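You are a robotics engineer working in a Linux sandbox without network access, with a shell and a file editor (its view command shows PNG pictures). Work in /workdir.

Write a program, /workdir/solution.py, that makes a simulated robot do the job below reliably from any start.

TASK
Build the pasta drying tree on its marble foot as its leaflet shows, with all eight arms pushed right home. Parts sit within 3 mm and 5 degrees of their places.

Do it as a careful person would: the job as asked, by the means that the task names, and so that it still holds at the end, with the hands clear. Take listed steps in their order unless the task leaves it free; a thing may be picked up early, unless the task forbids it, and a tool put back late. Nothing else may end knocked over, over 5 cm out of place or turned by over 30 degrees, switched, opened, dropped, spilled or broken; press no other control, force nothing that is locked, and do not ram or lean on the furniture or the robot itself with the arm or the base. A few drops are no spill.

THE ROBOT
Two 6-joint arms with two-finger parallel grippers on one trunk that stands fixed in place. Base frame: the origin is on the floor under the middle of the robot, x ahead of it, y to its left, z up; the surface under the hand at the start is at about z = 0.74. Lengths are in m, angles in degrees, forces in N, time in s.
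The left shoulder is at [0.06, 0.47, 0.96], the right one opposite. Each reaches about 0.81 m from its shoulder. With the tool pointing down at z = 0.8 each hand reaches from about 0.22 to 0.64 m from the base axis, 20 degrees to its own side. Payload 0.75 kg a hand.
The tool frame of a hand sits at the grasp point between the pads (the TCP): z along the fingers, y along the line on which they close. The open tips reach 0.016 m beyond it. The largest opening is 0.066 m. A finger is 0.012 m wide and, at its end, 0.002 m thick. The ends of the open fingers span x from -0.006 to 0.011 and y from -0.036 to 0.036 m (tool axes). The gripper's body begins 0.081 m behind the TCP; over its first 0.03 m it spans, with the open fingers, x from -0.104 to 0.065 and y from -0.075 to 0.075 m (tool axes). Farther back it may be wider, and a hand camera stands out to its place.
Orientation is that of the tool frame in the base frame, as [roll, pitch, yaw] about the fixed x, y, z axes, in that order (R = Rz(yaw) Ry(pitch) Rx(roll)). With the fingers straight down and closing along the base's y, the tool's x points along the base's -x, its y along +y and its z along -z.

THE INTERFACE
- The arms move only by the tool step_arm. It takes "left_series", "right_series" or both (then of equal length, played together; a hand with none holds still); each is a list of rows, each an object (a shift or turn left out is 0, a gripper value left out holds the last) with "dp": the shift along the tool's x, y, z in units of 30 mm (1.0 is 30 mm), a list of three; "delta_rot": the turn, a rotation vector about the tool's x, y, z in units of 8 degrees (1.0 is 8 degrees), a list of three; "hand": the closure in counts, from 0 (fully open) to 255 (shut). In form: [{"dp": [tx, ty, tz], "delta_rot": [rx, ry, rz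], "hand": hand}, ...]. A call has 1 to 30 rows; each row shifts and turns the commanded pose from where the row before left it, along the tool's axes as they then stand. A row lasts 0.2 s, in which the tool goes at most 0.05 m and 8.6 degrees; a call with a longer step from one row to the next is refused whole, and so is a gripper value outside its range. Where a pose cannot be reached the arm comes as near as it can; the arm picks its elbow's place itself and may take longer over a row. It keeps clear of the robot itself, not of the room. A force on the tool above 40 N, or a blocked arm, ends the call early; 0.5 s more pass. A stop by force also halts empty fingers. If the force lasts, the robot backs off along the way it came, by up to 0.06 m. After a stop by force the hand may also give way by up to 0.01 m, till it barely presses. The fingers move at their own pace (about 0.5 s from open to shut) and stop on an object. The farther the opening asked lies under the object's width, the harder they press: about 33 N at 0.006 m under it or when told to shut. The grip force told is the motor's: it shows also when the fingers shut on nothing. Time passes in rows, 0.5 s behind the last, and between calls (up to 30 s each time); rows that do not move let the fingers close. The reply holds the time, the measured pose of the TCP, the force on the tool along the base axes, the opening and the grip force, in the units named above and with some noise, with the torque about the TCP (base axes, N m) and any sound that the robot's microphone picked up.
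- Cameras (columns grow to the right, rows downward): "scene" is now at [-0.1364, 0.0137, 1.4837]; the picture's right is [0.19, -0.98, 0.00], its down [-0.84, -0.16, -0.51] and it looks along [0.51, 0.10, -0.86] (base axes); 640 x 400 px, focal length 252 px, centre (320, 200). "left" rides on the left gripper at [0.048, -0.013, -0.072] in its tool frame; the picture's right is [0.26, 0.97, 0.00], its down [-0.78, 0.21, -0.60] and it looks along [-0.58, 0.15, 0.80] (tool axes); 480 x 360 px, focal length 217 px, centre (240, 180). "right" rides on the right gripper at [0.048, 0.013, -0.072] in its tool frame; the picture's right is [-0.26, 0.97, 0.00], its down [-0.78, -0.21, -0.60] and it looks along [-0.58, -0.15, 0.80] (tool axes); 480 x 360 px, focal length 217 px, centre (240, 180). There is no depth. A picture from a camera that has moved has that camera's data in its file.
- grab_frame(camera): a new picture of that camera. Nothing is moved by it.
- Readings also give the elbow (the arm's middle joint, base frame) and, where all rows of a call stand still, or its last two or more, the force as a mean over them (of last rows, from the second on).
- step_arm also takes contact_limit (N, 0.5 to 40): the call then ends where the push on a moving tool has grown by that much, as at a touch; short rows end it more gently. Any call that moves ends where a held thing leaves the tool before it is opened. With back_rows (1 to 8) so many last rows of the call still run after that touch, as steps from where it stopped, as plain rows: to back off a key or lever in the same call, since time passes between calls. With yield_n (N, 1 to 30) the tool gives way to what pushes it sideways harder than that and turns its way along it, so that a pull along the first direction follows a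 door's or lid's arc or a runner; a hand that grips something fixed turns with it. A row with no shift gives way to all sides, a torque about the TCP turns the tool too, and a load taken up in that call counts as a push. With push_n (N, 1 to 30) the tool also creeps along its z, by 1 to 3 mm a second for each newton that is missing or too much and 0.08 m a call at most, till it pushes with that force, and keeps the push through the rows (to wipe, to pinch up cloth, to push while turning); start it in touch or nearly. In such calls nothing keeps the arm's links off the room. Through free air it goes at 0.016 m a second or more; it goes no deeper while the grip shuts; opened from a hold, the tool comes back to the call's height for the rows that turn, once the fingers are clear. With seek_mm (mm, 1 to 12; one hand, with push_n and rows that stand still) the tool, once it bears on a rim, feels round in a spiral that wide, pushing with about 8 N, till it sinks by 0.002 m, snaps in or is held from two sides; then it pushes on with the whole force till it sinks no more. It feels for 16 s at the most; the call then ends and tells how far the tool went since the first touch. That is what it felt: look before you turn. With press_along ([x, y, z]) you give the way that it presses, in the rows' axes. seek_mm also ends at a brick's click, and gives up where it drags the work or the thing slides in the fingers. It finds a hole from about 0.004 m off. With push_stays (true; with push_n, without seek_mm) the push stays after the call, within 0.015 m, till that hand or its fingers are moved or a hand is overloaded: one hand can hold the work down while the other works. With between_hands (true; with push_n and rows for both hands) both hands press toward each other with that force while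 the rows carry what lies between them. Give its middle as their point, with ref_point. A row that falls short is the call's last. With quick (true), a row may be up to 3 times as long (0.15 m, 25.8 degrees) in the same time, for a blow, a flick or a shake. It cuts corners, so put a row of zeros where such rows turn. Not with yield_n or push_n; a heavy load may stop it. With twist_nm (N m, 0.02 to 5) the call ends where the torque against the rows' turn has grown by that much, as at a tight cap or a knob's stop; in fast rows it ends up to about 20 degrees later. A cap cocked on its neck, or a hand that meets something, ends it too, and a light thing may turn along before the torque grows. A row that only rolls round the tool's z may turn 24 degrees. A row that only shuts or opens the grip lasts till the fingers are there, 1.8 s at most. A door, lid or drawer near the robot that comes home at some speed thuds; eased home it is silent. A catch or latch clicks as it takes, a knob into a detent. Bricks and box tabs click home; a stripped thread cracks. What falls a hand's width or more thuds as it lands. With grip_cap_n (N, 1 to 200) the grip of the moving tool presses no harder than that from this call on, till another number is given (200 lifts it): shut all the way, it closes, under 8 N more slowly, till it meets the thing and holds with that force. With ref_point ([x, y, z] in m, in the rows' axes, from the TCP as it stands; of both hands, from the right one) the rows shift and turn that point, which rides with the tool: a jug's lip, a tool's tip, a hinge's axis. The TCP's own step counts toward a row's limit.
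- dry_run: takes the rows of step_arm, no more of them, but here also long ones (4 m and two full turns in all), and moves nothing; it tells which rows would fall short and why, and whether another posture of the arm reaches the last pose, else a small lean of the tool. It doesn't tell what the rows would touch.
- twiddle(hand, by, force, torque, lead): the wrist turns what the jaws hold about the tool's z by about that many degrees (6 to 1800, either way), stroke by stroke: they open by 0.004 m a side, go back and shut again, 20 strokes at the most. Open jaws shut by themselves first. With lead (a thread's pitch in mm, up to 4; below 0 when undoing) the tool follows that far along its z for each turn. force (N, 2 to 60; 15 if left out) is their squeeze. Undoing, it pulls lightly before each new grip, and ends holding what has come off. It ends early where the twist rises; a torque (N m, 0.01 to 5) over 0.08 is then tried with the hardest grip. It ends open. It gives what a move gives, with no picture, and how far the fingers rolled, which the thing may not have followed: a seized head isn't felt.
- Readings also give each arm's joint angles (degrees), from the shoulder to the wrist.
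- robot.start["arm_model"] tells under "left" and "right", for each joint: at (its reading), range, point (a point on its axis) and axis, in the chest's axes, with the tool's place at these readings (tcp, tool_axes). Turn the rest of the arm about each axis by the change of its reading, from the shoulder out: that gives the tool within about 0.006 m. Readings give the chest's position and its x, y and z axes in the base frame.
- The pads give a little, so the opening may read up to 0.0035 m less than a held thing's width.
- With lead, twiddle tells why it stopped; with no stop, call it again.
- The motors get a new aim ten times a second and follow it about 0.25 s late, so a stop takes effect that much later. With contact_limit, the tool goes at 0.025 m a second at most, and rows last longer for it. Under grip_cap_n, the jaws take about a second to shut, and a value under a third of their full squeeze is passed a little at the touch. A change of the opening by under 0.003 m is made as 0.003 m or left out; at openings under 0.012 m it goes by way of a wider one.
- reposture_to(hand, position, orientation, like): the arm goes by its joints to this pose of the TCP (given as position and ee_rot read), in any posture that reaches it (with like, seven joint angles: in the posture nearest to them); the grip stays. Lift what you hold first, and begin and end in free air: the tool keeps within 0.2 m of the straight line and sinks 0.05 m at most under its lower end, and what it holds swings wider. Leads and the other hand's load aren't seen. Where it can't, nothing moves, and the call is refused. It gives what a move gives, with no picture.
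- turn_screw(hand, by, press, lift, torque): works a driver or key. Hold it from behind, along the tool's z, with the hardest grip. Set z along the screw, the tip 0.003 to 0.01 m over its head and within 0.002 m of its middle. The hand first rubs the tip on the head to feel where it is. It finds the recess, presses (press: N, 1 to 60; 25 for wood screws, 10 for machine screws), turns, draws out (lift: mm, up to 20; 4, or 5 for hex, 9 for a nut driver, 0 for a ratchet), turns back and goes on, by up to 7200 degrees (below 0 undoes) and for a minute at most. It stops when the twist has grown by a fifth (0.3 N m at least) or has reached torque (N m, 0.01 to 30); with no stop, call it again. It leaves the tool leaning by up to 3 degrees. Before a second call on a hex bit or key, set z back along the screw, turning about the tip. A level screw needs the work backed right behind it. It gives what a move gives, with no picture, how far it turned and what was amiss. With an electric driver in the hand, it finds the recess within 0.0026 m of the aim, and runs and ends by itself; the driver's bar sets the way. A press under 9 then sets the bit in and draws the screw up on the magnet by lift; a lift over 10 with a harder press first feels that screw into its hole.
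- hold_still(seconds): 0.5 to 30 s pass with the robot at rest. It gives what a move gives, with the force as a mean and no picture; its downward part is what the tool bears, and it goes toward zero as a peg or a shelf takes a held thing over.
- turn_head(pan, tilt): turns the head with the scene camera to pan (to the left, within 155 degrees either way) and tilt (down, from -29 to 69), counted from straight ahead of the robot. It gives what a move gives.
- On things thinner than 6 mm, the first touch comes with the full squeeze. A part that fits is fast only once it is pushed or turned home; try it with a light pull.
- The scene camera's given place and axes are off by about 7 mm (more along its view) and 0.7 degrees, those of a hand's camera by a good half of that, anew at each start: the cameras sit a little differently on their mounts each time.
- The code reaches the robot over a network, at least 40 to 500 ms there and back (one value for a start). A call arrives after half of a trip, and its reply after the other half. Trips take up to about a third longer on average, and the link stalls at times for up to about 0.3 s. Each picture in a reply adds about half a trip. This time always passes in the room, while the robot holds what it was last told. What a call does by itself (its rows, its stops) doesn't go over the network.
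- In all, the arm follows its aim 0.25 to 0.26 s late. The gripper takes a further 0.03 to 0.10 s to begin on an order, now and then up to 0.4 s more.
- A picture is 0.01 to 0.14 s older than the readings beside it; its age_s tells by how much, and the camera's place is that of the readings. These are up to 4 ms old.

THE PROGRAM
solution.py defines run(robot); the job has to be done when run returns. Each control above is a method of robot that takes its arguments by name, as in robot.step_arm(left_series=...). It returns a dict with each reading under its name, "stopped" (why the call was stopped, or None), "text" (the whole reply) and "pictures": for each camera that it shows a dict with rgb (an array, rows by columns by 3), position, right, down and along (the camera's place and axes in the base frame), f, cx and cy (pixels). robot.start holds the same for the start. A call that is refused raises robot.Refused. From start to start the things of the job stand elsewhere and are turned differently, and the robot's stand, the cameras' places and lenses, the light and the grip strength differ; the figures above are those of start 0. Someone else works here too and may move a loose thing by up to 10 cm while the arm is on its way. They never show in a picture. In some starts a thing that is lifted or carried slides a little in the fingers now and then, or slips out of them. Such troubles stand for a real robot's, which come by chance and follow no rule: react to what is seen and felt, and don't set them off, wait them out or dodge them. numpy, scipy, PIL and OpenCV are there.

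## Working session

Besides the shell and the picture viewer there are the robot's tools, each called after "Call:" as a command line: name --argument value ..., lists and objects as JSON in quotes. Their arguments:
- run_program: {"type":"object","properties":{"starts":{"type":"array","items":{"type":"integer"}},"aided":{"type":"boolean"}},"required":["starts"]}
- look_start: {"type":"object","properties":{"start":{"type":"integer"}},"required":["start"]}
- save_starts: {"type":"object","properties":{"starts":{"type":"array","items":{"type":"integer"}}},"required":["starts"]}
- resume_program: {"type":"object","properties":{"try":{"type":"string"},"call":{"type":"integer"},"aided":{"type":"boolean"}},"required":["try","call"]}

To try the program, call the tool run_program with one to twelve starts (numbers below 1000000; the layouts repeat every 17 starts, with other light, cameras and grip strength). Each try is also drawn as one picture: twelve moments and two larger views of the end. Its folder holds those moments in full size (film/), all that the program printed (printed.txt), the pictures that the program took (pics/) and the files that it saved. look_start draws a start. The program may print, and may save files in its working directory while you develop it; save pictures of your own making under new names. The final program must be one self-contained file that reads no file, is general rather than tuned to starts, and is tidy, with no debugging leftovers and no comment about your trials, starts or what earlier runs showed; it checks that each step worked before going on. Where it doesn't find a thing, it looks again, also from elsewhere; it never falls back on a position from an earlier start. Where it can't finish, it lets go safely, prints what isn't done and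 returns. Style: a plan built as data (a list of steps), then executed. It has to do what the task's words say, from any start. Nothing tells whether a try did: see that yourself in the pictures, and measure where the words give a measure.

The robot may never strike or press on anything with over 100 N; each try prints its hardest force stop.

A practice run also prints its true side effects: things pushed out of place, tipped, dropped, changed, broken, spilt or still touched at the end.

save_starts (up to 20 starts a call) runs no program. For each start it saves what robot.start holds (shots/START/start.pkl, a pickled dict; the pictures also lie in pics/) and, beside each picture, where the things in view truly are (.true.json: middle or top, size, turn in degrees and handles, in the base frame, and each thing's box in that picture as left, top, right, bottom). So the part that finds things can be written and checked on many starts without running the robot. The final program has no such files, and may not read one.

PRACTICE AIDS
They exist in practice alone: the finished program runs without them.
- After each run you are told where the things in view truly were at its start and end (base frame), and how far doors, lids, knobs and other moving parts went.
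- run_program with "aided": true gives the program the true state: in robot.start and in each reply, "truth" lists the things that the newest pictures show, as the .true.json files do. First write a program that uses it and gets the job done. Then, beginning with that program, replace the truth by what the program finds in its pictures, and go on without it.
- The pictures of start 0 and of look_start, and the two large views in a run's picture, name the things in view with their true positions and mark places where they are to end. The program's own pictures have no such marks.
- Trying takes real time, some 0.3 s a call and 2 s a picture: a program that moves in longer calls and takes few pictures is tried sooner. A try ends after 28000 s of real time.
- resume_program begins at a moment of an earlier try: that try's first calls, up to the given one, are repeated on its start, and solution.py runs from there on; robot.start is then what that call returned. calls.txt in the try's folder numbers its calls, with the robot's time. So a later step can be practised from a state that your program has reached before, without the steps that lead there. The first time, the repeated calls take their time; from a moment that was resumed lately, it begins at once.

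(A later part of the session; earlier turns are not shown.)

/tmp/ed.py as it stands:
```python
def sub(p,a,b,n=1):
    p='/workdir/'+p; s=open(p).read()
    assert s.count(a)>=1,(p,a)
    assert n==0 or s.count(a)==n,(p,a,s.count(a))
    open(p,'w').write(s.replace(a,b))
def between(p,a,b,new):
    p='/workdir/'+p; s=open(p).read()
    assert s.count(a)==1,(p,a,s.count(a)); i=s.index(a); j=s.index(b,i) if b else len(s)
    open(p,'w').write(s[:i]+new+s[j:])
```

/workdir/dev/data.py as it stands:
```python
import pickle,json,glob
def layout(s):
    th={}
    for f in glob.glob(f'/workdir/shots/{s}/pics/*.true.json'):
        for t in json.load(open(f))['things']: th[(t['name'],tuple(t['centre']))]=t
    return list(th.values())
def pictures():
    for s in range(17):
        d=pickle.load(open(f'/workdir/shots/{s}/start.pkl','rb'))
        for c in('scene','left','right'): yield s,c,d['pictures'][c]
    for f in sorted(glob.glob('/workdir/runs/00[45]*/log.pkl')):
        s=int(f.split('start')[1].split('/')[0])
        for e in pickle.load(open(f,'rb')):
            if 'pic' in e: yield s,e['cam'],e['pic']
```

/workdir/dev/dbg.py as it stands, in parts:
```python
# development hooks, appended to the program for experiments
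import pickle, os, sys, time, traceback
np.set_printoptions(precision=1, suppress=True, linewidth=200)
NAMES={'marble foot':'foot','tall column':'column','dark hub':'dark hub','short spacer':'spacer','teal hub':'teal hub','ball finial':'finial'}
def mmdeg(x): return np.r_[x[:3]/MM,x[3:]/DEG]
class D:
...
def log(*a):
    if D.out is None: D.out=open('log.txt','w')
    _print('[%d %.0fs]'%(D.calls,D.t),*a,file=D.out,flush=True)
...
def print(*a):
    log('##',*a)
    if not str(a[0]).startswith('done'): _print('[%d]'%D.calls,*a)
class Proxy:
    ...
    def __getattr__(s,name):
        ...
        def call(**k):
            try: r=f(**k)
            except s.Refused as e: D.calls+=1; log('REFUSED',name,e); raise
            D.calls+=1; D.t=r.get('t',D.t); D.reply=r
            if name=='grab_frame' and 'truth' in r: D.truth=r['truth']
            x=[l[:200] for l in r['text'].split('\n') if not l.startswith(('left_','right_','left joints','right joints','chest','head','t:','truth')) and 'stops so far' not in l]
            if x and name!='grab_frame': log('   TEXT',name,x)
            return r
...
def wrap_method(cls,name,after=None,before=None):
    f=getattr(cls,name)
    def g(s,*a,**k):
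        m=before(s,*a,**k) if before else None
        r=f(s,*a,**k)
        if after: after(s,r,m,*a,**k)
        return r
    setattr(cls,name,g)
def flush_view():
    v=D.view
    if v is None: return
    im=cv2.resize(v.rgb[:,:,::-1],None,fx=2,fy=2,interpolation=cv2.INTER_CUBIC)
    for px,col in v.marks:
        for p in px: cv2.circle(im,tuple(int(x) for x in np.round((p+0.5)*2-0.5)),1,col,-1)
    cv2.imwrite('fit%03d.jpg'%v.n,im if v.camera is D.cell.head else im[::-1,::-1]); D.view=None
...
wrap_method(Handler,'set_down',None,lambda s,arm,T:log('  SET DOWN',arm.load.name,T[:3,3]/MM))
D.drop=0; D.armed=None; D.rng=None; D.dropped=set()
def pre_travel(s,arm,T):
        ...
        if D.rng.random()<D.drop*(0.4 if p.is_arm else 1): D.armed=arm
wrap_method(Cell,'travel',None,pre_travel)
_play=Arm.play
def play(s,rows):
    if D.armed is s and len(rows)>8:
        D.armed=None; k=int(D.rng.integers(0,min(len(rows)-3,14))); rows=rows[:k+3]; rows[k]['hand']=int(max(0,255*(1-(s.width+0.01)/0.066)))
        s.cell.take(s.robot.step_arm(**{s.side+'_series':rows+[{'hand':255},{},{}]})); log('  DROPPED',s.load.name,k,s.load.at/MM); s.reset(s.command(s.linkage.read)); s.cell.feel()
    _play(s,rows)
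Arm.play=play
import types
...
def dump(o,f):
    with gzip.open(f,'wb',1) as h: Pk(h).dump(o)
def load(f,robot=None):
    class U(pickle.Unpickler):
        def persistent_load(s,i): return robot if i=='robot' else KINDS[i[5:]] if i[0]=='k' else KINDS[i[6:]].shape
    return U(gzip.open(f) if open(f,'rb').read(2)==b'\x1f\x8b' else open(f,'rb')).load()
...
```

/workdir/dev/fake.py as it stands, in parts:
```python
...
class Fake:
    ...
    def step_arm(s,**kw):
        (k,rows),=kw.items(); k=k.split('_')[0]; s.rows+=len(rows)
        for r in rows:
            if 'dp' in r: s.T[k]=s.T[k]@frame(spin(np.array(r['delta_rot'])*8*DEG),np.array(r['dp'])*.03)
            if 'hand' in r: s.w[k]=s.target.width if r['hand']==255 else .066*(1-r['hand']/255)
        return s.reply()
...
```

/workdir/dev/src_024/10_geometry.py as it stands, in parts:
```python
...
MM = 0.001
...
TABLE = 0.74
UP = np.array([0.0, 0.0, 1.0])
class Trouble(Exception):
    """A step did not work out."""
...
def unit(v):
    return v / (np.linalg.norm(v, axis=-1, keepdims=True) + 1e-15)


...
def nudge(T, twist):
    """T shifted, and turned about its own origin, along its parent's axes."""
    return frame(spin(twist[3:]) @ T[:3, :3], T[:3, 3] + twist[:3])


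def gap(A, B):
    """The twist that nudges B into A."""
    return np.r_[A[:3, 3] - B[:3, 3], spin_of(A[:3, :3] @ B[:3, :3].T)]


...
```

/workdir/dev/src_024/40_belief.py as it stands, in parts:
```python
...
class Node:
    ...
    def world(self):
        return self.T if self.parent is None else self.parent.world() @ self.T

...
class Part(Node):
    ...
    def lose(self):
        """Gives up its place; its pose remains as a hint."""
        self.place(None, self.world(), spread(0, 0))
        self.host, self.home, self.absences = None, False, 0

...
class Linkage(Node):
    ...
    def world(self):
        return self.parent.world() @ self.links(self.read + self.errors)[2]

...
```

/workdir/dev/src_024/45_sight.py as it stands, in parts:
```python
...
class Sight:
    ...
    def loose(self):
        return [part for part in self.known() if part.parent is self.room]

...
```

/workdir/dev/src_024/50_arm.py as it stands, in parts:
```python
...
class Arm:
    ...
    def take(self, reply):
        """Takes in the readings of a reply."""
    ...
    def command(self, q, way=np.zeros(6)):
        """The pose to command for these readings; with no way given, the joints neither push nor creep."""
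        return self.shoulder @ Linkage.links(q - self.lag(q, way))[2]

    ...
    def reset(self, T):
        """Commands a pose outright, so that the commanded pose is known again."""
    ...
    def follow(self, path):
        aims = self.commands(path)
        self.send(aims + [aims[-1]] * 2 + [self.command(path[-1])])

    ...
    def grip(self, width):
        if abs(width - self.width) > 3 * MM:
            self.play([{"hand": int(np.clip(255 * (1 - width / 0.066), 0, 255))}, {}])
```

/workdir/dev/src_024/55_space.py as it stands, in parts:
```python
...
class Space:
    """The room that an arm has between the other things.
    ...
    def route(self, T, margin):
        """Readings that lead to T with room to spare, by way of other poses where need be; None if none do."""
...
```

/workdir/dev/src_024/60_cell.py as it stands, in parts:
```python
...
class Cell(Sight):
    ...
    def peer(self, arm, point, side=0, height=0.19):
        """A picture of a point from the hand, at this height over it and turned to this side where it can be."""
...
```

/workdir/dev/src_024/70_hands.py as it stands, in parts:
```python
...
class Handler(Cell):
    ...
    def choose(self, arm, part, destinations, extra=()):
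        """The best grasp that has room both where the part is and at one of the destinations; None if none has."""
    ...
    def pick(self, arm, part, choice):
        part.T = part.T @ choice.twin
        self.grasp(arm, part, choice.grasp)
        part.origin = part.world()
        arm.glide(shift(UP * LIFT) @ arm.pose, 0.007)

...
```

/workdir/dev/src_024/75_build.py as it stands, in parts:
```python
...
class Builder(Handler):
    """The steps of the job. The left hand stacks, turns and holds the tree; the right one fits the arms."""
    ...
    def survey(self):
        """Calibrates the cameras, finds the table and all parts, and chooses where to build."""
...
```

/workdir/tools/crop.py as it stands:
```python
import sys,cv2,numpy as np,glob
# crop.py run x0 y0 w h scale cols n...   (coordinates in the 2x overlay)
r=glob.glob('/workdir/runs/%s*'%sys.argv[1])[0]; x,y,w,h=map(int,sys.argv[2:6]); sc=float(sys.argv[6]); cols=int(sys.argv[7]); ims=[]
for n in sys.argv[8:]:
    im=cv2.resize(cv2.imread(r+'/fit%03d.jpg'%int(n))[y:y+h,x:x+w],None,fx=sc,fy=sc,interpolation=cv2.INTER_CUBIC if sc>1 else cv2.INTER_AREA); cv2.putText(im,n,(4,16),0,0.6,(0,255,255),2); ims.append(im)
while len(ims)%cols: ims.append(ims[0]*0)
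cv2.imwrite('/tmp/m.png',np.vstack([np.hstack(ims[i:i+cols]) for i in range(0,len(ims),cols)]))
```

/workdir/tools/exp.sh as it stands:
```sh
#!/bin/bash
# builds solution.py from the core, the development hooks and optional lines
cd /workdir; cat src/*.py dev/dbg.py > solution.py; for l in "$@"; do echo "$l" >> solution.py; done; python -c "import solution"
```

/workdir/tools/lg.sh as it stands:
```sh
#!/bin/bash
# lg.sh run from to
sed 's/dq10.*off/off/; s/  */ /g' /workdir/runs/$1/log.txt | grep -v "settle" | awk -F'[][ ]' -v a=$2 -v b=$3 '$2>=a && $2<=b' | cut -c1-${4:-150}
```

```bash
cd /workdir; cat runs/02[34]*/log.txt | grep "settle" | python -c "
import sys,re,numpy as np
m=[]
for l in sys.stdin:
    v=np.array([float(x) for x in re.findall(r'-?\d+\.?\d*',l.split('[')[-1])]); m.append(max(np.linalg.norm(v[:3]),np.linalg.norm(v[3:])*0.08*17.45))
m=np.array(m); print(len(m),np.percentile(m,[50,90,99,99.9,100]))"; tools/lg.sh 025_start40 85 124
```

```text
1896 [1.15758369 2.42693135 3.80814301 6.50251484 7.59078389]
[85 184s] TEXT step_arm ['heard: thud']
[85 184s] DROPPED dark hub 8 [414.9 -2.6 997.1]
[87 186s] ## trouble (put the dark hub on the column): the dark hub slipped in the left hand
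[90 196s] pic 24 right
[90 196s] track arm 3 OK 0.99/92 [-1.2 -2.7 1.2 -0.3 0.1 -0.2]
[90 196s] track arm 6 OK 0.97/90 [-0.4 -0.1 0.7 -0.1 -0. 0.1]
[92 204s] pic 25 scene
[94 211s] pic 26 left
[94 211s] track finial OK 0.84/146 [ 0.9 -0.7 0.1 -0.2 -0.1 0.6]
[94 211s] track arm 4 OK 0.94/116 [ 2.1 0.5 0.5 -0.1 -0. 0.4]
[94 211s] track arm 6 OK 1.00/88 [-0. 0.1 0.2 -0. 0. -0.1]
[94 211s] ident dark hub NO 0.61/133 [547.9 47.3 786.8]
[94 211s] ident dark hub NO 0.64/128 [548.6 47.6 785.3]
[94 211s] track dark hub OK 0.60/133 0.61/133 [-0.2 0. 0.4 -0.2 -0.1 -0. ]
[94 211s] reconsider dark hub [-0.1 -0.1 -0.4 0.1 -0.2 44.9]
[94 211s] ident dark hub OK 0.60/133 0.61/133 [548.9 46.9 786.1]
[96 217s] pic 27 left
[96 217s] track dark hub NO 0.48/132 0.60/114 [548.9 46.9 786.1]
[96 217s] ident dark hub NO 0.65/128 [543.8 56.7 790.3]
[96 217s] ident dark hub NO 0.61/103 [544.7 56. 788.8]
[96 217s] ident dark hub NO 0.61/119 [544.5 56.5 789.2]
[96 217s] ## trouble (put the dark hub on the column): the dark hub was not seen where it should be
[98 222s] pic 28 left
[98 222s] ident dark hub NO 0.62/88 [546.9 52.7 790.1]
[98 222s] ident dark hub NO 0.62/133 [548.9 51.2 789.6]
[98 222s] ident dark hub OK 0.68/128 [546.4 53.8 791.9]
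[100 226s] pic 29 left
[100 226s] track dark hub NO 0.48/136 0.60/132 [546.4 53.8 791.9]
[100 226s] track arm 3 OK 1.00/74 [-0.6 0.4 0.2 0. -0. -0.2]
[100 226s] ident dark hub NO 0.62/116 [542.8 58.2 792.1]
[100 226s] ## trouble (put the dark hub on the column): the dark hub was not seen where it should be
[102 232s] pic 30 left
[102 232s] track finial OK 0.92/78 [-1. -0.5 -0.9 -0. 0.2 -0.4]
[102 232s] ident dark hub NO 0.60/128 [550. 53.1 788.6]
[102 232s] ident dark hub OK 0.70/88 [547.2 54.8 792.6]
[104 237s] pic 31 left
[104 237s] track dark hub NO 0.53/133 0.56/132 [547.2 54.8 792.6]
[104 237s] track arm 3 OK 0.97/71 [-0.1 -0.2 1.1 -0.1 -0. -0.1]
[104 237s] track dark hub OK 0.59/116 0.59/114 [-0.1 0.1 0. -0.2 0.7 -0.2]
[104 237s] reconsider dark hub [ 0.1 0. -0.1 0.6 0.3 43.8]
[104 237s] ident dark hub OK 0.59/116 0.59/114 [544.8 56.7 790.6]
[104 237s] ## trouble (put the dark hub on the column): the dark hub was not seen where it should be
[105 237s] pic 32 left
[105 237s] track dark hub NO 0.47/116 0.60/132 [544.8 56.7 790.6]
[105 237s] track arm 3 OK 0.96/73 [-0.1 0.1 -0. -0. 0. 0. ]
[105 237s] ident dark hub NO 0.65/137 [548.7 49.4 785.6]
[105 237s] ## trouble (put the dark hub on the column): the dark hub was not seen where it should be
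[107 245s] pic 33 left
[107 245s] track finial OK 0.92/87 [-0.1 -0. -0. 0.1 0.1 -0.1]
[107 245s] ident dark hub OK 0.66/104 [547.6 54.5 792.5]
[109 250s] pic 34 left
[109 250s] track dark hub NO 0.56/164 0.60/132 [547.6 54.5 792.5]
[109 250s] track arm 3 OK 1.00/69 [ 1.1 0.2 0.2 -0. -0. 0.1]
[109 250s] ident dark hub NO 0.64/103 [544.5 56.7 791.2]
[109 250s] ## trouble (put the dark hub on the column): the dark hub was not seen where it should be
[111 255s] pic 35 left
[111 255s] track finial OK 0.91/82 [-0.1 -0.2 -0.3 0. 0.1 -0.1]
[111 255s] ident dark hub NO 0.61/89 [549.7 51.8 788.9]
[111 255s] ident dark hub NO 0.62/133 [546.2 55.3 794.7]
[111 255s] ident dark hub NO 0.62/136 [547.1 54.3 793.6]
[111 255s] ident dark hub OK 0.72/104 [548.4 53.8 792.1]
[113 259s] pic 36 left
[113 259s] track dark hub NO 0.53/165 0.60/117 [548.4 53.8 792.1]
[113 259s] track arm 3 OK 1.00/73 [ 0.1 0. 0.3 -0. 0. 0. ]
[113 259s] ident dark hub NO 0.61/139 [551.5 48.6 785.3]
[113 259s] ## trouble (put the dark hub on the column): the dark hub was not seen where it should be
[115 265s] pic 37 left
[115 265s] track finial OK 0.91/78 [-0.3 0.1 -0.2 0. 0.1 -0.1]
[115 265s] ident dark hub NO 0.60/133 [552.5 49.9 788. ]
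[115 265s] ident dark hub NO 0.65/114 [548.6 53.6 792.1]
[115 265s] track dark hub OK 0.61/116 0.65/116 [-0.1 0. 0. -0.2 0.1 0.4]
[115 265s] reconsider dark hub [-0. -0.1 -0.1 -0.1 -0. 44.1]
[115 265s] ident dark hub OK 0.61/116 0.65/116 [549. 53.6 792.5]
[117 270s] pic 38 left
[117 270s] track dark hub NO 0.51/136 0.52/117 [549. 53.6 792.5]
[117 270s] track arm 3 OK 1.00/71 [ 0.4 0.2 0.2 -0. -0. -0. ]
[117 270s] ident dark hub NO 0.61/134 [544.8 57.5 793.4]
[117 270s] ## trouble (put the dark hub on the column): the dark hub was not seen where it should be
[119 275s] pic 39 left
[119 275s] track finial OK 0.91/82 [ 0.2 0. 0.1 0. -0. -0. ]
[119 275s] ident dark hub NO 0.61/132 [548.1 54.4 793.8]
[119 275s] track dark hub OK 0.52/139 0.64/160 [ 0. -0.3 0.1 2.5 -1. -1.9]
[119 275s] reconsider dark hub [-0.2 -0.2 -0.1 -1.1 0.3 46. ]
[119 275s] ident dark hub OK 0.52/139 0.64/160 [555.9 43.6 786.8]
[121 280s] pic 40 left
[121 280s] track dark hub NO 0.48/172 0.58/136 [555.9 43.6 786.8]
[121 280s] track arm 3 OK 1.00/73 [-0.3 -0.1 0.8 -0.1 0. -0. ]
[121 280s] ident dark hub NO 0.61/134 [541.4 56.5 793.8]
[121 280s] track dark hub NO 0.52/130 0.59/133 [547.8 54.3 789.4]
[121 280s] reconsider dark hub [ 0. 0. 0. -0. -0. 45.9]
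[121 280s] ident dark hub OK 0.52/130 0.59/133 [547.8 54.3 789.4]
[121 280s] ## trouble (put the dark hub on the column): the dark hub was not seen where it should be
[123 284s] pic 41 left
[123 284s] track dark hub OK 0.50/131 0.63/114 [-2.6 2. 0.7 -9.6 2.1 4.3]
[123 284s] ## trouble (put the dark hub on the column): the dark hub could not be taken as it lay
[124 291s] ## not done: put the dark hub on the column
[124 291s] ## calls 124 pics 41 cpu 60
```

```bash
cd /workdir; tools/lg.sh 025_start36 421 456 | grep -v "track arm"
```

```text
[421 840s] TEXT step_arm ['heard: thud']
[421 840s] DROPPED teal hub 13 [ 508.4 220.8 1003.7]
[423 842s] ## trouble (put the teal hub on the spacer): the teal hub slipped in the left hand
[425 845s] pic 98 left
[425 845s] ident arm 8 NO 0.60/125 [670.5 529.9 745.3]
[427 852s] pic 99 scene
[429 856s] pic 100 left
[429 856s] track finial OK 0.83/135 [ 1.6 -1.3 -0.9 -0. 0. 0. ]
[431 863s] pic 101 left
[431 863s] ident arm 8 NO 0.95/91 [629.4 66.1 745.1]
[431 863s] ident arm 8 NO 0.97/92 [626. 68.3 749.6]
[433 869s] pic 102 left
[433 869s] track finial OK 0.81/75 [-0.3 -0.7 -0.5 0. -0. -0.2]
[433 869s] ident arm 8 NO 0.97/94 [641.8 83.1 745. ]
[433 869s] ident arm 8 NO 0.97/94 [641. 83.4 745.9]
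[435 875s] pic 103 left
[435 875s] track finial OK 0.72/100 0.73/102 [ 0.4 1.6 0.1 0.1 -0.1 0.1]
[437 882s] pic 104 left
[439 887s] pic 105 left
[439 887s] track finial OK 0.82/136 [-0. -0.9 -0.7 -0.1 -0. -0.1]
[439 887s] ident arm 8 NO 0.69/133 [540.6 533.1 745.5]
[439 887s] ident arm 8 NO 0.67/132 [540.2 533.8 744.7]
[439 887s] ident arm 8 NO 0.60/177 [273.4 247.7 746.5]
[441 894s] pic 106 left
[443 902s] pic 107 left
[445 910s] pic 108 left
[448 920s] pic 109 right
[450 925s] pic 110 right
[450 925s] ident arm 8 NO 0.74/180 [ 602.5 -338.9 746.3]
[450 925s] ident arm 8 NO 0.70/145 [752.4 -11. 745.5]
[450 925s] ident arm 8 NO 0.89/177 [ 587.3 -322.8 762.4]
[450 925s] ident arm 8 NO 0.70/148 [727.3 -15.5 754.4]
[452 930s] pic 111 right
[454 934s] pic 112 right
[454 934s] ident arm 8 NO 0.72/153 [735.1 21.1 746.4]
[454 934s] ident arm 8 NO 0.71/163 [728. 13.8 749.9]
[454 934s] ## trouble (put the teal hub on the spacer): the teal hub is not to be found
```

```bash
cd /workdir; python tools/crop.py 025_start40 0 0 960 720 0.55 3 26 27 28 30 33 41; cp /tmp/m.png /tmp/m1.png; python tools/crop.py 025_start36 0 0 960 720 0.55 3 98 99 100 103 104 105; python -c "
import cv2,numpy as np
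cv2.imwrite('/tmp/m.png',np.vstack([cv2.imread('/tmp/m1.png'),cv2.imread('/tmp/m.png')]))"
```

```text
(no output)
```

View /tmp/m.png

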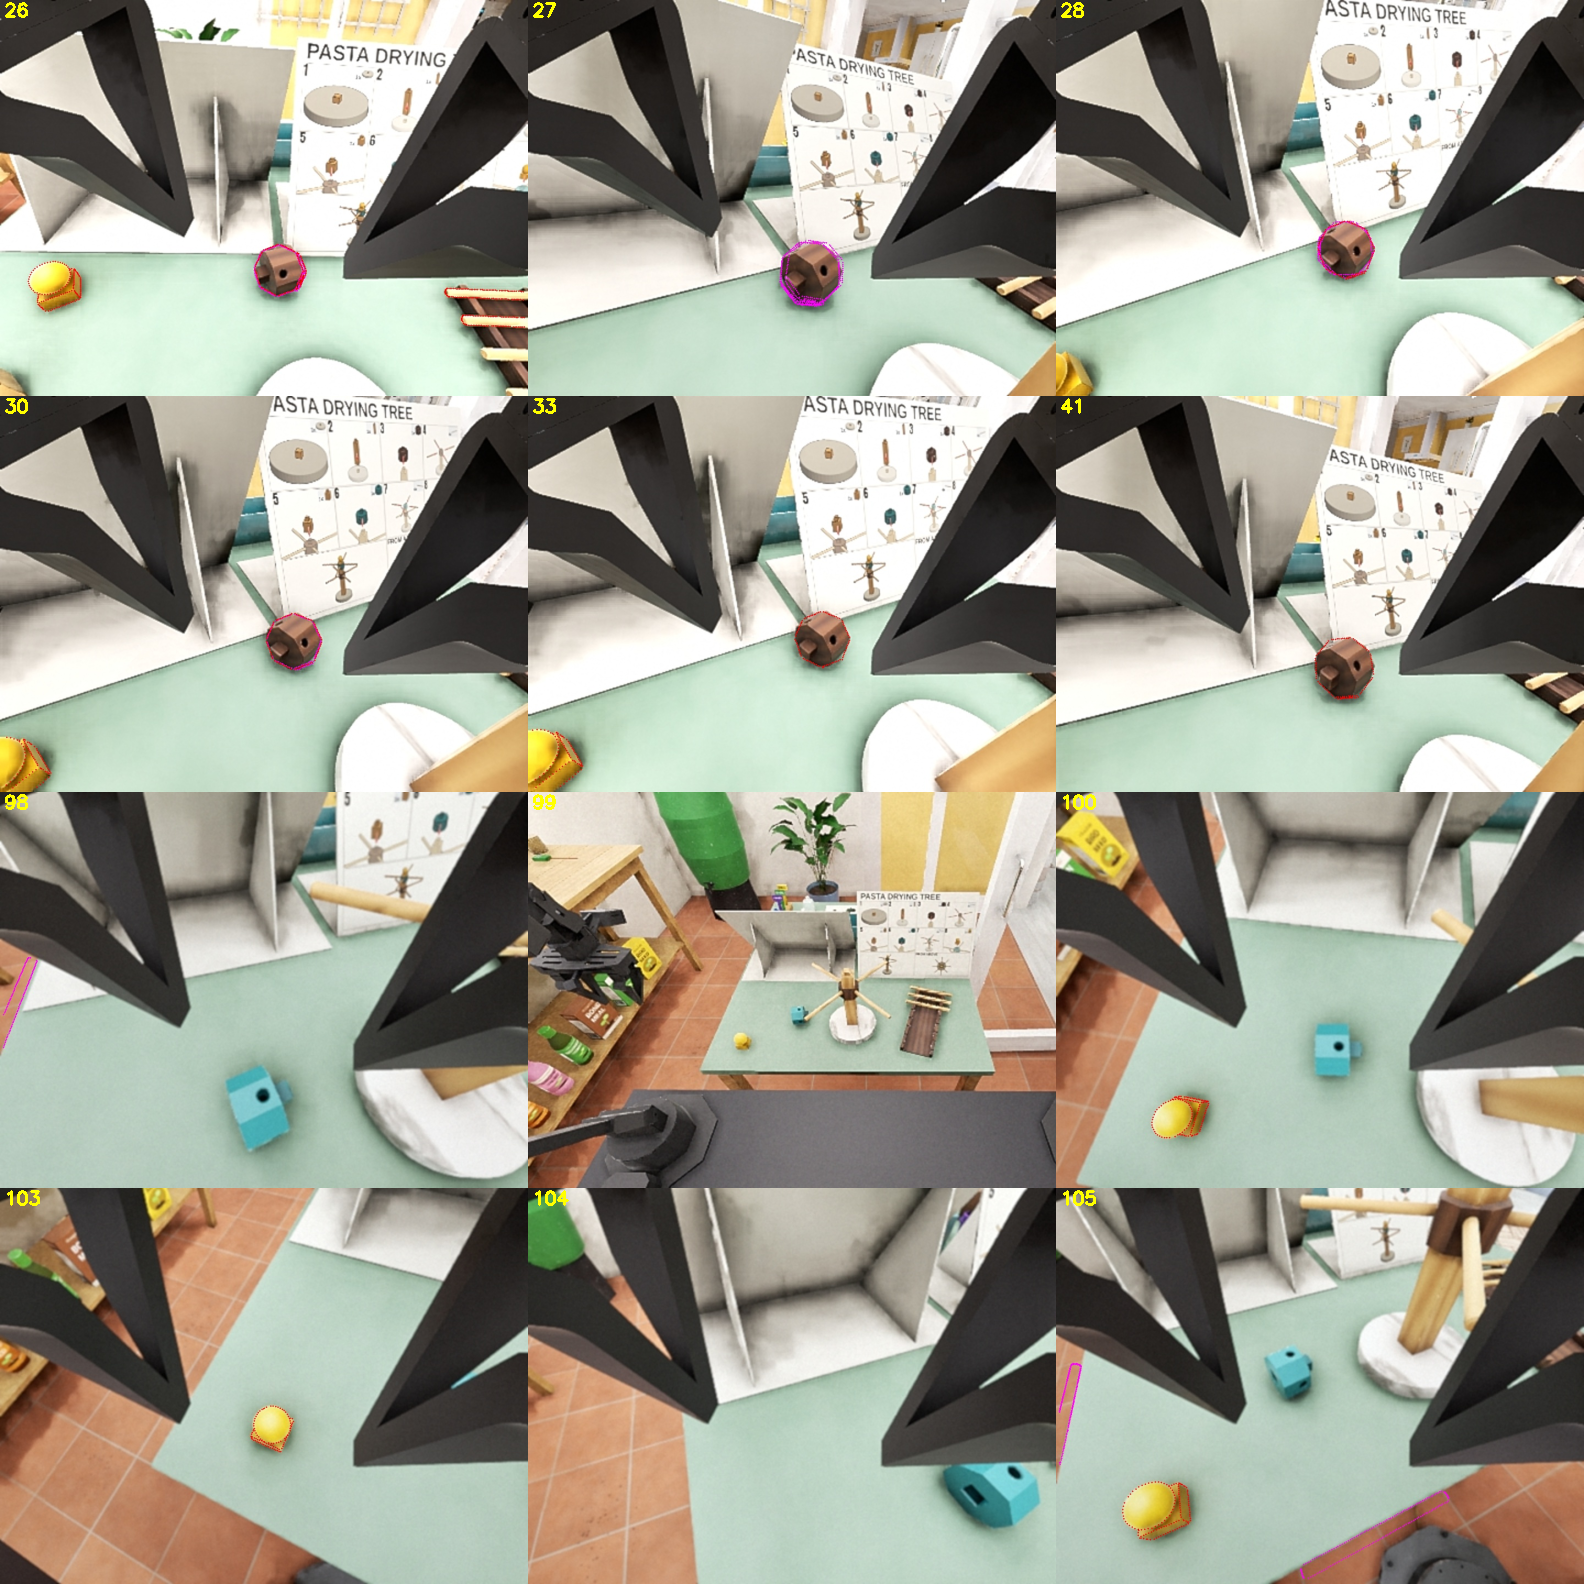

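```bash
cd /workdir; tools/lg.sh 025_start42 347 362 | grep -v "track arm"; tools/lg.sh 025_start42 608 675 | grep -v "track arm [2-8]" | cut -c1-120 | awk 'NR<24 || NR>70'; echo; tools/lg.sh 025_start45 75 110 | grep -v "track arm"
```

```text
[347 717s] DROPPED arm 1 10 [ 350.2 -261.9 831.8]
[349 719s] ## trouble (push arm 4 of 4 home in the dark hub): the arm 1 slipped in the right hand
[351 723s] pic 83 right
[353 725s] pic 84 right
[357 732s] GRASPED right arm 7 w 8.7 tilt 35 [0.4 0. 0.2 0. 0.1 0.1] q [ -5. 33. 111. 50. 48. -128.]
[361 744s] pic 85 left
[361 744s] track dark hub OK 0.94/173 0.94/172 [ 0. -0. 0. -0. -0. -0.]
[362 744s] pic 86 right
[362 744s] track foot OK 1.00/25 [-1.2 -0.9 -0.6 -0.1 0.1 -0. ]
[362 744s] track column OK 0.94/158 [ 0.1 0.2 -0.1 -0.2 -0.2 0.1]
[362 744s] track dark hub OK 0.77/61 0.77/61 [ 0.3 -0.1 0.2 0. 0.1 0. ]
[609 1226s] TURNED -97 -95.6 F [-6.7 7.2 -0.3] [347.3 -60.3 739.7]
[610 1228s] TURNED 2 2.3 F [ 10.7 -11.5 7.9] [347.3 -60.3 739.7]
[611 1228s] pic 136 left
[611 1228s] track teal hub OK 0.96/181 0.96/181 [ 0.4 0.2 0.4 0.2 -0.7 1. ]
[613 1232s] pic 137 right
[613 1232s] ident arm 1 OK 0.82/137 [ 364. -279. 745.]
[615 1236s] pic 138 right
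[615 1236s] track arm 1 OK 0.72/177 0.72/177 [ 0.4 -1.7 -0.9 -0.1 0.1 0.1]
[615 1236s] ## trouble (push arm 4 of 4 home in the teal hub): the arm 1 could not be taken as it lay
[617 1245s] pic 139 right
[617 1245s] ident arm 1 OK 0.86/179 [ 360.3 -281. 745. ]
[619 1250s] pic 140 right
[619 1250s] track arm 1 OK 0.62/170 0.74/177 [ 4.8 0.5 0.5 0. -0.1 3.8]
[619 1250s] ## trouble (push arm 4 of 4 home in the teal hub): the arm 1 could not be taken as it lay
[621 1258s] pic 141 right
[621 1258s] ident arm 1 OK 0.86/179 [ 360.2 -281.1 745. ]
[623 1263s] pic 142 right
[623 1263s] track arm 1 OK 0.75/177 0.75/177 [ 3.1 0.3 0. -0. 0. 2.7]
[623 1263s] ## trouble (push arm 4 of 4 home in the teal hub): the arm 1 could not be taken as it lay
[625 1271s] pic 143 right
[625 1271s] ident arm 1 OK 0.86/179 [ 360.2 -281.2 745. ]
[627 1276s] pic 144 right
[627 1276s] track arm 1 OK 0.73/177 0.75/177 [ 3. 0.2 -0.1 -0.1 0. 2.8]

[75 185s] DROPPED column 11 [409.8 -6.2 826.2]
[78 191s] ## trouble (put the column on the foot): the column slipped in the left hand
[79 192s] TEXT step_arm ['left hand out of reach, approached as far as the arm can: row 1 (row 1: the arm is stretched; short by 0.034 m and 6.0 degre
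[81 196s] pic 23 right
[81 196s] track foot OK 0.75/110 0.77/111 [ 1.9 -2.1 -1.9 -0.2 0.1 -0.3]
[81 196s] track dark hub OK 0.88/237 [-0.7 3.5 1.4 0.1 -0.1 -0.5]
[81 196s] track teal hub OK 0.78/166 0.81/175 [-0.5 0.9 1.2 0.3 0. 0.1]
[81 196s] ident column NO 0.62/264 [ 361.8 -230.8 757.3]
[81 196s] ident column NO 0.64/300 [ 363.5 -246.1 754.6]
[82 200s] TEXT step_arm ['left hand out of reach, approached as far as the arm can: row 1 (row 1: the arm is stretched; short by 0.044 m and 2.0 degre
[85 206s] pic 24 scene
[86 210s] TEXT step_arm ['left hand out of reach, approached as far as the arm can: row 3 (row 3: the arm is stretched; short by 0.034 m and 1.0 degre
[89 216s] pic 25 right
[89 216s] track dark hub OK 0.84/276 [-2.3 -0.4 -3.2 -0.2 0.3 -1.7]
[90 218s] TEXT step_arm ['left hand out of reach, approached as far as the arm can: row 2 (row 2: joint 2 at its end (1 is at the shoulder); short by 
[91 220s] TEXT step_arm ["left hand out of reach, approached as far as the arm can: row 6 (row 6: the arm would meet the robot's body; short by 0.023 
[93 224s] pic 26 right
[93 224s] ident column OK 0.89/152 [ 357.1 -100.2 775.7]
[94 226s] TEXT step_arm ["left hand out of reach, approached as far as the arm can: row 1 (row 1: the arm would meet the robot's body; short by 0.041 
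[95 228s] TEXT step_arm ["left hand out of reach, approached as far as the arm can: row 4 (row 4: the arm would meet the robot's body; short by 0.009 
[96 228s] pic 27 left
[96 228s] track column OK 0.81/206 0.95/222 [-0.9 18.2 12.7 6.1 3. 1.6]
[96 228s] ## trouble (put the column on the foot): the column could not be taken as it lay
[98 235s] TEXT step_arm ["left hand out of reach, approached as far as the arm can: row 1 (row 1: the arm would meet the robot's body; short by 0.018 
[100 240s] pic 28 right
[100 240s] track foot OK 0.94/97 [-1.8 -1.3 1. 0.1 0.1 0.1]
[100 240s] track dark hub OK 0.89/247 [ 0.4 0.8 0.4 0.1 -0.1 -0. ]
[100 240s] track teal hub OK 0.84/174 [1.2 0.5 0.5 0.3 0. 0.1]
[100 240s] ident column OK 0.68/259 [354.9 -98.4 775. ]
[101 242s] TEXT step_arm ["left hand out of reach, approached as far as the arm can: row 1 (row 1: the arm would meet the robot's body; short by 0.042
[102 244s] TEXT step_arm ["left hand out of reach, approached as far as the arm can: row 4 (row 4: the arm would meet the robot's body; short by 0.005
[103 244s] pic 29 left
[103 244s] track column OK 0.47/182 0.91/223 [-0.8 12.7 13.7 6.5 -1. -0.1]
[103 244s] ## trouble (put the column on the foot): the column could not be taken as it lay
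[105 251s] TEXT step_arm ["left hand out of reach, approached as far as the arm can: row 1 (row 1: the arm would meet the robot's body; short by 0.031
[107 256s] pic 30 right
[107 256s] track foot OK 0.92/96 [-0. 0.5 0.8 0.2 0.1 -0. ]
[107 256s] track dark hub OK 0.89/246 [-0.1 0.4 -0.3 -0. 0. 0.1]
[107 256s] track teal hub OK 0.83/173 [0.2 0.2 0.1 0.1 0.1 0.2]
[107 256s] ident column OK 0.69/259 [355. -98.5 774.7]
[108 258s] TEXT step_arm ["left hand out of reach, approached as far as the arm can: row 1 (row 1: the arm would meet the robot's body; short by 0.042
[109 260s] TEXT step_arm ["left hand out of reach, approached as far as the arm can: row 4 (row 4: the arm would meet the robot's body; short by 0.004
[110 260s] pic 31 left
[110 260s] track column OK 0.52/182 0.93/224 [-1.4 11.3 13.7 6.2 -0.7 -0.1]
[110 260s] ## trouble (put the column on the foot): the column could not be taken as it lay
```

```bash
cd /workdir; tools/lg.sh 025_start42 647 675 | cut -c1-140; python tools/crop.py 025_start42 0 0 960 720 0.55 3 137 138 139; cp /tmp/m.png /tmp/m1.png; python tools/crop.py 025_start45 0 0 960 720 0.55 3 26 27 28;  cp /tmp/m.png /tmp/m2.png; tools/lg.sh 025_start34 394 404 | grep -v "track arm";  python tools/crop.py 025_start34 0 0 960 720 0.55 3 88 89 90; python -c "
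import cv2,numpy as np
cv2.imwrite('/tmp/m.png',np.vstack([cv2.imread('/tmp/m1.png'),cv2.imread('/tmp/m2.png'),cv2.imread('/tmp/m.png')]))"
```

```text
[647 1343s] pic 154 right
[647 1343s] track arm 1 OK 0.76/177 0.76/177 [ 1.7 -0.3 0.2 -0.3 0.3 1.2]
[647 1343s] ## trouble (push arm 4 of 4 home in the teal hub): the arm 1 could not be taken as it lay
[649 1351s] pic 155 right
[649 1351s] ident arm 1 OK 0.87/179 [ 362. -277.3 745. ]
[651 1357s] pic 156 right
[651 1357s] track arm 1 OK 0.76/177 0.76/177 [ 2.4 -1. -0.1 -0. 0. 2.5]
[653 1364s] pic 157 right
[653 1364s] track arm 1 OK 0.70/161 0.71/159 [-2.8 -0.4 -1. -0.2 0. -1.2]
[655 1367s] pic 158 right
[655 1367s] track arm 1 OK 0.66/154 0.65/155 [-0.2 -1. -0.4 0. 0. -0.4]
[661 1376s] GRASPED right arm 1 w 6.1 tilt 15 [ 0.1 0. -1.5 0. 0.1 0. ] q [ 21. 22. 127. 33. 26. -88.]
[662 1378s] SET DOWN arm 1 [ 370. -360. 751.]
[664 1382s] pic 159 right
[664 1382s] track arm 1 OK 0.40/68 0.85/62 [-0.7 2.9 11.5 -8.9 -3.4 -0.1]
[669 1391s] TEXT step_arm ['stopped in row 7 (right hand): the force on the tool passed its limit at 42 N (the readings are from after the s
[670 1392s] ## trouble (push arm 4 of 4 home in the teal hub): the right arm was stopped
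[674 1401s] ## there is no place to put the arm 1 down
[675 1408s] ## not done: push arm 4 of 4 home in the teal hub
[675 1408s] ## calls 675 pics 159 cpu 156
[394 806s] TEXT step_arm ['heard: thud']
[394 806s] DROPPED spacer 10 [ 427.3 67.9 1014.1]
[396 808s] ## trouble (put the spacer on the dark hub): the spacer slipped in the left hand
[398 812s] pic 90 left
[398 812s] ident spacer NO 0.62/185 [567.4 23.1 738.9]
[398 812s] ident spacer OK 0.66/195 [575.3 19.5 740. ]
[400 815s] pic 91 left
[400 815s] track spacer OK 0.56/189 0.58/189 [-0.1 -0.5 -0.4 -0.2 0.1 -0.1]
[400 815s] ## trouble (put the spacer on the dark hub): the spacer could not be taken as it lay
[402 819s] pic 92 left
[402 819s] ident spacer NO 0.62/195 [569.6 23.9 740.2]
[402 819s] ident spacer OK 0.77/153 [569.4 24.4 794.5]
[404 824s] pic 93 left
[404 824s] track spacer OK 0.58/97 0.82/103 [ 0.9 -1.5 -0.1 3.4 3.6 -1.6]
[404 824s] ## trouble (put the spacer on the dark hub): the spacer could not be taken as it lay
```

View /tmp/m.png

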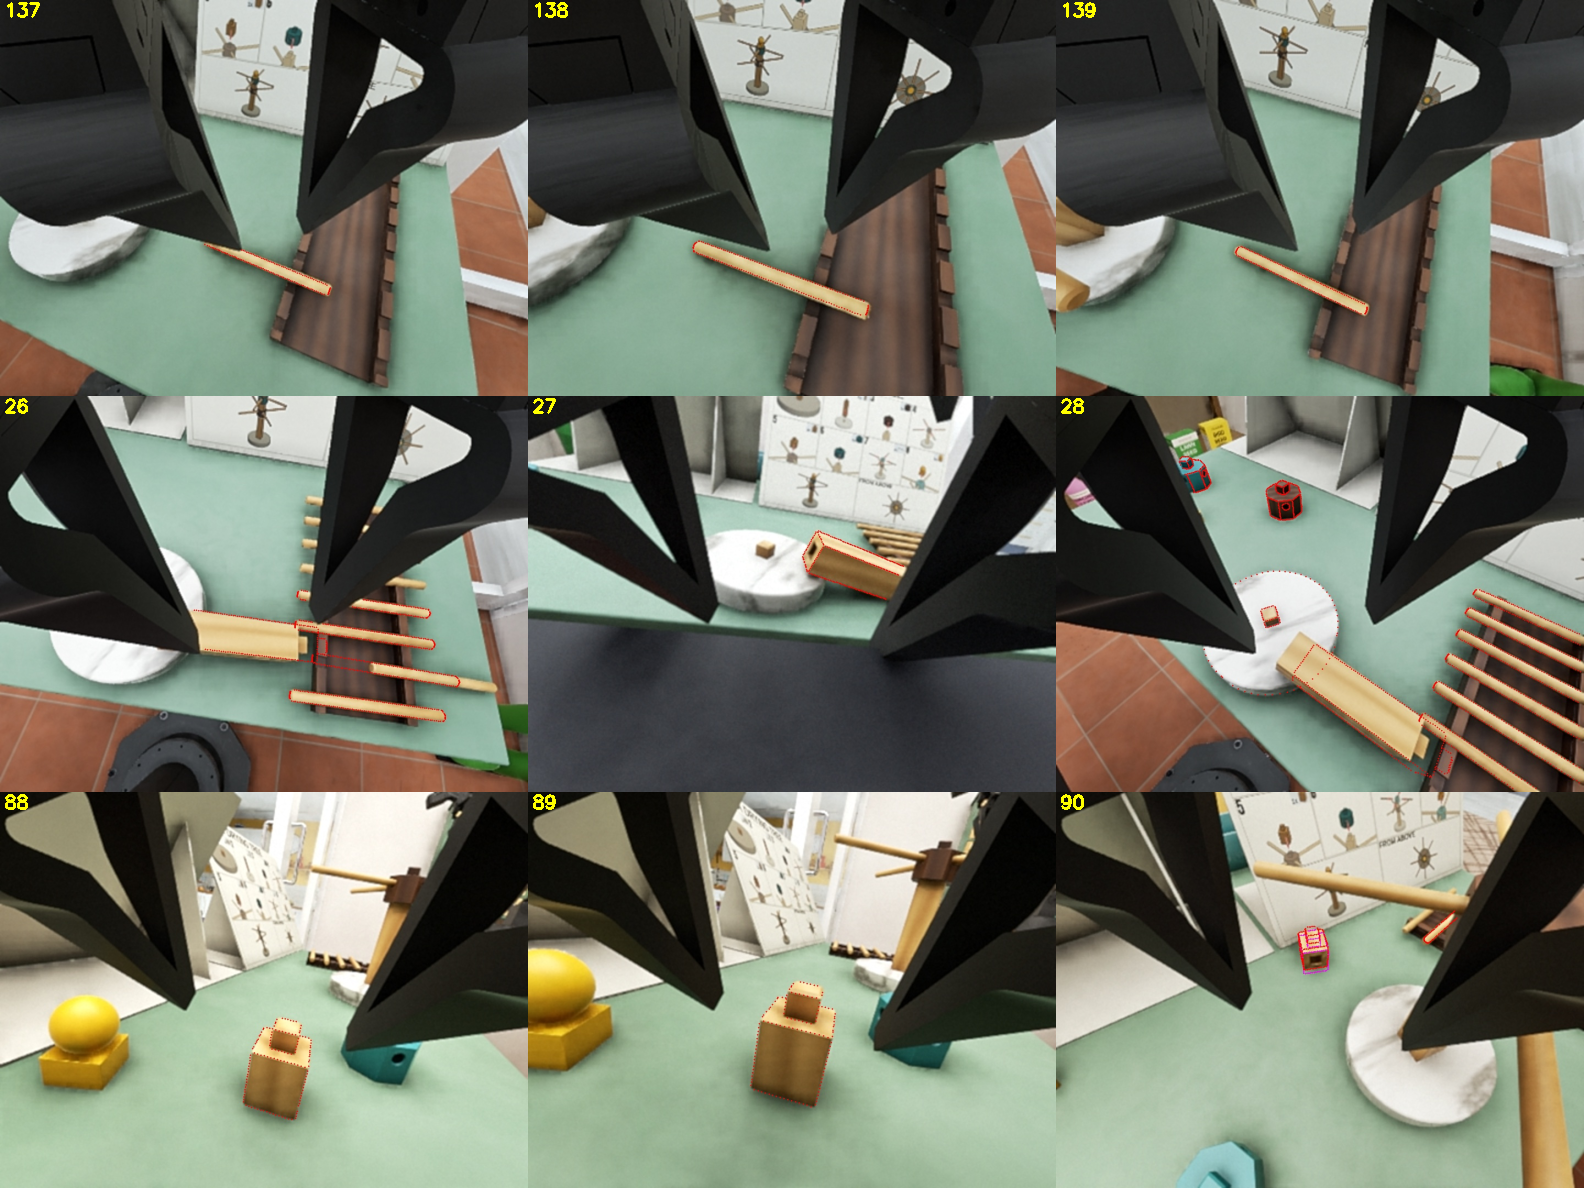

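```bash
cd /workdir; python -c "
import json; d=json.load(open('shots/0/pics/000_scene.true.json')); print(type(d)); 
for t in (d if isinstance(d,list) else d.get('things',d))[:7]: print(t)"; ls runs/025_start40/pics | tail -5; cat tools/ed.py; cat dev/fake.py | head -70
```

```text
<class 'dict'>
{'name': 'marble foot', 'centre': [0.434, 0.022, 0.76], 'size': [0.15, 0.15, 0.041], 'yaw': -101.0, 'tilt': 0, 'foot_top_z': [0.74, 0.781], 'box': [331, 151, 373, 188]}
{'name': 'tall column', 'centre': [0.329, 0.437, 0.812], 'size': [0.034, 0.034, 0.145], 'yaw': -178.0, 'tilt': 0, 'foot_top_z': [0.74, 0.885], 'box': [216, 146, 241, 179]}
{'name': 'dark hub', 'centre': [0.468, 0.426, 0.765], 'size': [0.056, 0.056, 0.051], 'yaw': -21.0, 'tilt': 0, 'foot_top_z': [0.74, 0.791], 'box': [241, 135, 258, 153]}
{'name': 'short spacer', 'centre': [0.449, 0.294, 0.767], 'size': [0.034, 0.034, 0.055], 'yaw': -170.0, 'tilt': 0, 'foot_top_z': [0.74, 0.795], 'box': [275, 145, 287, 160]}
{'name': 'teal hub', 'centre': [0.396, 0.191, 0.765], 'size': [0.056, 0.056, 0.051], 'yaw': -13.0, 'tilt': 0, 'foot_top_z': [0.74, 0.791], 'box': [295, 159, 313, 178]}
{'name': 'ball finial', 'centre': [0.563, 0.343, 0.766], 'size': [0.036, 0.036, 0.053], 'yaw': -154.0, 'tilt': 0, 'foot_top_z': [0.74, 0.793], 'box': [272, 122, 283, 136]}
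{'name': 'drying arm', 'centre': [0.291, -0.246, 0.761], 'size': [0.01, 0.01, 0.15], 'yaw': -180.0, 'tilt': 90, 'foot_top_z': [0.756, 0.766], 'box': [405, 214, 453, 218]}
148_left.png
150_left.json
150_left.png
152_left.json
152_left.png
def sub(p,a,b,n=1):
    p='/workdir/'+p; s=open(p).read()
    assert s.count(a)>=1,(p,a)
    assert n==0 or s.count(a)==n,(p,a,s.count(a))
    open(p,'w').write(s.replace(a,b))
def between(p,a,b,new):
    p='/workdir/'+p; s=open(p).read()
    assert s.count(a)==1,(p,a,s.count(a)); i=s.index(a); j=s.index(b,i) if b else len(s)
    open(p,'w').write(s[:i]+new+s[j:])
# offline dry run: ideal kinematics, no vision
import sys,time; sys.path.insert(0,'/workdir/dev')
import glob
exec(''.join(open(f).read() for f in sorted(glob.glob('/workdir/src/*.py'))))
from data import layout,pictures
import pickle
np.set_printoptions(precision=1,suppress=True,linewidth=200)
NAMES={'marble foot':'foot','tall column':'column','dark hub':'dark hub','short spacer':'spacer','teal hub':'teal hub','ball finial':'finial'}
class Fake:
    class Refused(Exception): pass
    def __init__(s):
        s.T={'left':pointing([.27,.1,1.06],0,0),'right':pointing([.31,-.16,1.04],0,0)}; s.w={'left':.066,'right':.066}; s.calls=s.rows=s.pics=0; s.start=s.reply(); s.target=None
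    def reply(s):
        r={'stopped':None,'text':''}; s.calls+=1
        for k,T in s.T.items():
            R=T[:3,:3]; r[k+'_position']=T[:3,3]; r[k+'_ee_rot']=[heading([R[2,2],R[2,1]]),-np.arcsin(R[2,0])/DEG,heading(R[:,0])]; r[k+'_grip_width']=s.w[k]; r[k+'_joint angles']=[]
        return r
    def step_arm(s,**kw):
        (k,rows),=kw.items(); k=k.split('_')[0]; s.rows+=len(rows)
        for r in rows:
            if 'dp' in r: s.T[k]=s.T[k]@frame(spin(np.array(r['delta_rot'])*8*DEG),np.array(r['dp'])*.03)
            if 'hand' in r: s.w[k]=s.target.width if r['hand']==255 else .066*(1-r['hand']/255)
        return s.reply()
    def reposture_to(s,hand,position,orientation,like):
        s.T[hand]=frame(about_z(orientation[2])@about_y(orientation[1])@about_x(orientation[0]),position); return s.reply()
Arm.lag=lambda s,q,w: 0*q
class V:
    def against(s,b): return s
def pic(s,arm): s.robot.pics+=1; return V()
Cell.picture=pic; Sight.track=lambda *a:True; Sight.shown=lambda *a:1; Sight.reconsider=lambda s,v,p:0
def press(s,arm,*a): p=arm.load; arm.push([p.world()@p.end,p.host.world()@p.seat@p.end],p.tip)
Handler.press=press; Handler.check_load=lambda *a:True; Sight.vanished=lambda *a:False
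og=Handler.grasp
def grasp(s,arm,part,g,**k):
    s.robot.target=part; T=part.world()@g
    if not part.host: LOG.append('%s:%s t%.0f s%.1f'%(arm.side[0],part.name,180-slope_of(T),arm.strain(T)))
    elif arm.strain(T)>2: LOG.append('hold s%.1f'%arm.strain(T))
    og(s,arm,part,g,**k)
Handler.grasp=grasp
oe=Handler.enter
def enter(s,arm,host,seat):
    oe(s,arm,host,seat); x=arm.strain(arm.pose)
    if x>1: LOG.append('(in s%.1f)'%x)
Handler.enter=enter
FRONT={}
of=Arm.follow
def follow(s,path):
    if s.load and not s.load.host:
        m=min(s.cell.table.inset((Space.forearm(s,q)[2]@s.load.T)[:3,3]) for q in path)
        if m<0.02: LOG.append('OUT %s %.0f'%(s.load.name,m/MM))
    of(s,path)
Arm.follow=follow
def survey(s):
    d=pickle.load(open(f'/workdir/shots/{S}/start.pkl','rb')); p=d['pictures']['scene']
    s.head.place(s.room,frame(spin(spin_of(np.c_[p['right'],p['down'],p['along']])),p['position']),spread(1,1)); s.table=Table(View(p,s.head))
    s.table.backs=[max(s.table.backs)-0.005]*2
    for a in s.arms: a.reset(a.parked)
    L=layout(S); n=0; ds=[t for t in L if t['name']=='drying arm']
    rack=[t for t in L if t['name']=='arm rest']; rack=rack[0] if rack else dict(centre=[.57,-.17,0],yaw=-90)
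    s.table.rack=frame(about_z(rack['yaw']),rack['centre'][:2]+[TABLE])
    for t in L:
        if t['name'] in NAMES: s.parts[NAMES[t['name']]].put(s.room,frame(about_z(t['yaw']),t['centre'][:2]+[TABLE]),spread(1,1),ON_TABLE)
    for k in range(8): s.parts[f'arm {k+1}'].put(s.room,s.table.rack@shift(0,(k-3.5)*.035,.021)@LYING,spread(1,1),TUMBLED)
    s.workplace=s.best_workplace(); LOG.append('foot %s W %s'%(s.foot.at[:2]/MM,s.workplace[:2]/MM))
PLAN[0]=Step('find',survey,())
_print=print
def print(*a):
    if not str(a[0]).startswith('done'): LOG.append('\n   !! '+' '.join(map(str,a))+'\n')
for S in map(int,sys.argv[1:]):
    LOG=[]; t=time.time(); r=Fake(); run(r); _print(S,'%.0fs calls %d rows %d pics %d'%(time.time()-t,r.calls,r.rows,r.pics),' | '.join(l for l in LOG if not (l.startswith('r:arm') and l[-8:-1]=='t35 s0.')))
```

```bash
cd /workdir; python - <<'E'
import sys; sys.path.insert(0,'tools')
from ed import *
between('dev/dbg.py','def play(s,rows):','Arm.play=play','''def let_fall(s,rows,k):
    rows=[dict(r) for r in rows[:k+3]]; rows[k]['hand']=int(max(0,255*(1-(s.width+0.012)/0.066)))
    s.cell.take(s.robot.step_arm(**{s.side+'_series':rows+[{},{}]})); log('  DROPPED',s.load.name,k,s.load.at/MM); s.reset(s.command(s.linkage.read))
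    part=s.load; s.load=None; part.lose(); s.grip(part.opening); raise Trouble(f'the {part.name} was let fall')
def play(s,rows):
    if D.armed is s and len(rows)>8:
        D.armed=None; let_fall(s,rows,int(D.rng.integers(0,min(len(rows)-3,D.late))))
    _play(s,rows)
''')
sub('dev/dbg.py','D.drop=0;','D.drop=0; D.late=10;')
sub('dev/dbg.py',"if name=='grab_frame' and 'truth' in r: D.truth=r['truth']","if name=='grab_frame' and 'truth' in r: D.truth=r['truth']; json.dump(D.truth,open('truth%03d.json'%(D.n+1),'w'))")
sub('dev/dbg.py',"import pickle, os,","import json, pickle, os,")
sub('dev/dbg.py',"wrap_method(Cell,'travel',None,pre_travel)","wrap_method(Cell,'travel',lambda s,r,m,arm,T:log('   settle travel',arm.side,mmdeg(gap(arm.pose,T))),pre_travel)")
E
cat > dev/drops.py <<'E'

def run(robot):
    robot=Proxy(robot); b=D.cell=Builder(robot); b.survey()
    rng=np.random.default_rng(int(abs(robot.start['left_position'][0])*1e6))
    names=list(rng.permutation(['column','dark hub','spacer','teal hub','finial']))+['arm %d'%k for k in rng.permutation(8)[:4]+1]
    for name in names:
        p=b.parts[name]; arm=b.right if p.is_arm else b.left
        try:
            if p.parent is None: continue
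            c=b.choose(arm,p,[p.world()])
            if not c: continue
            b.pick(arm,p,c)
            to=unit((b.workplace-p.at)*[1,1,0])*rng.uniform(0,0.12)+UP*rng.uniform(0.02,0.17)
            T=nudge(arm.pose,np.r_[to,0,0,rng.normal()*0.3])
            path=Space(b,arm).route(T,0.01)
            if not path: continue
            try:
                arm.follow(path)
                w=rng.normal(size=3)*[0.6,0.6,0.2]
                let_fall(arm,[{'dp':(arm.aim[:3,:3].T@w*0.6).tolist()}]*3,0)
            except Trouble: pass
            at=np.r_[p.at[:2],TABLE]; true_name={v:k for k,v in NAMES.items()}.get(name,'drying arm')
            for k,(side,h) in enumerate(((0,0.19),(30,0.13),(-30,0.19))):
                v=b.peer(arm,at,side,h)
                if not v: continue
                ts=[t for t in D.truth if t['name']==true_name]
                if p.is_arm: ts=[t for t in ts if all(np.linalg.norm(np.array(t['centre'])-o.at)>0.012 for o in b.loose() if o.is_arm)]
                t=min(ts,key=lambda t:np.linalg.norm(np.array(t['centre'])-at),default=None)
                log('CASE',json.dumps([v.n,name,t]))
                if t and t['centre'][2]>0.7: at=np.r_[t['centre'][:2],TABLE]
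        except Trouble as t:
            print(name,t)
            if arm.load: arm.load.lose(); arm.load=None; arm.grip(0.066)
    flush_view()
E
tools/exp.sh "$(cat dev/drops.py)"
```

```text
(no output)
```

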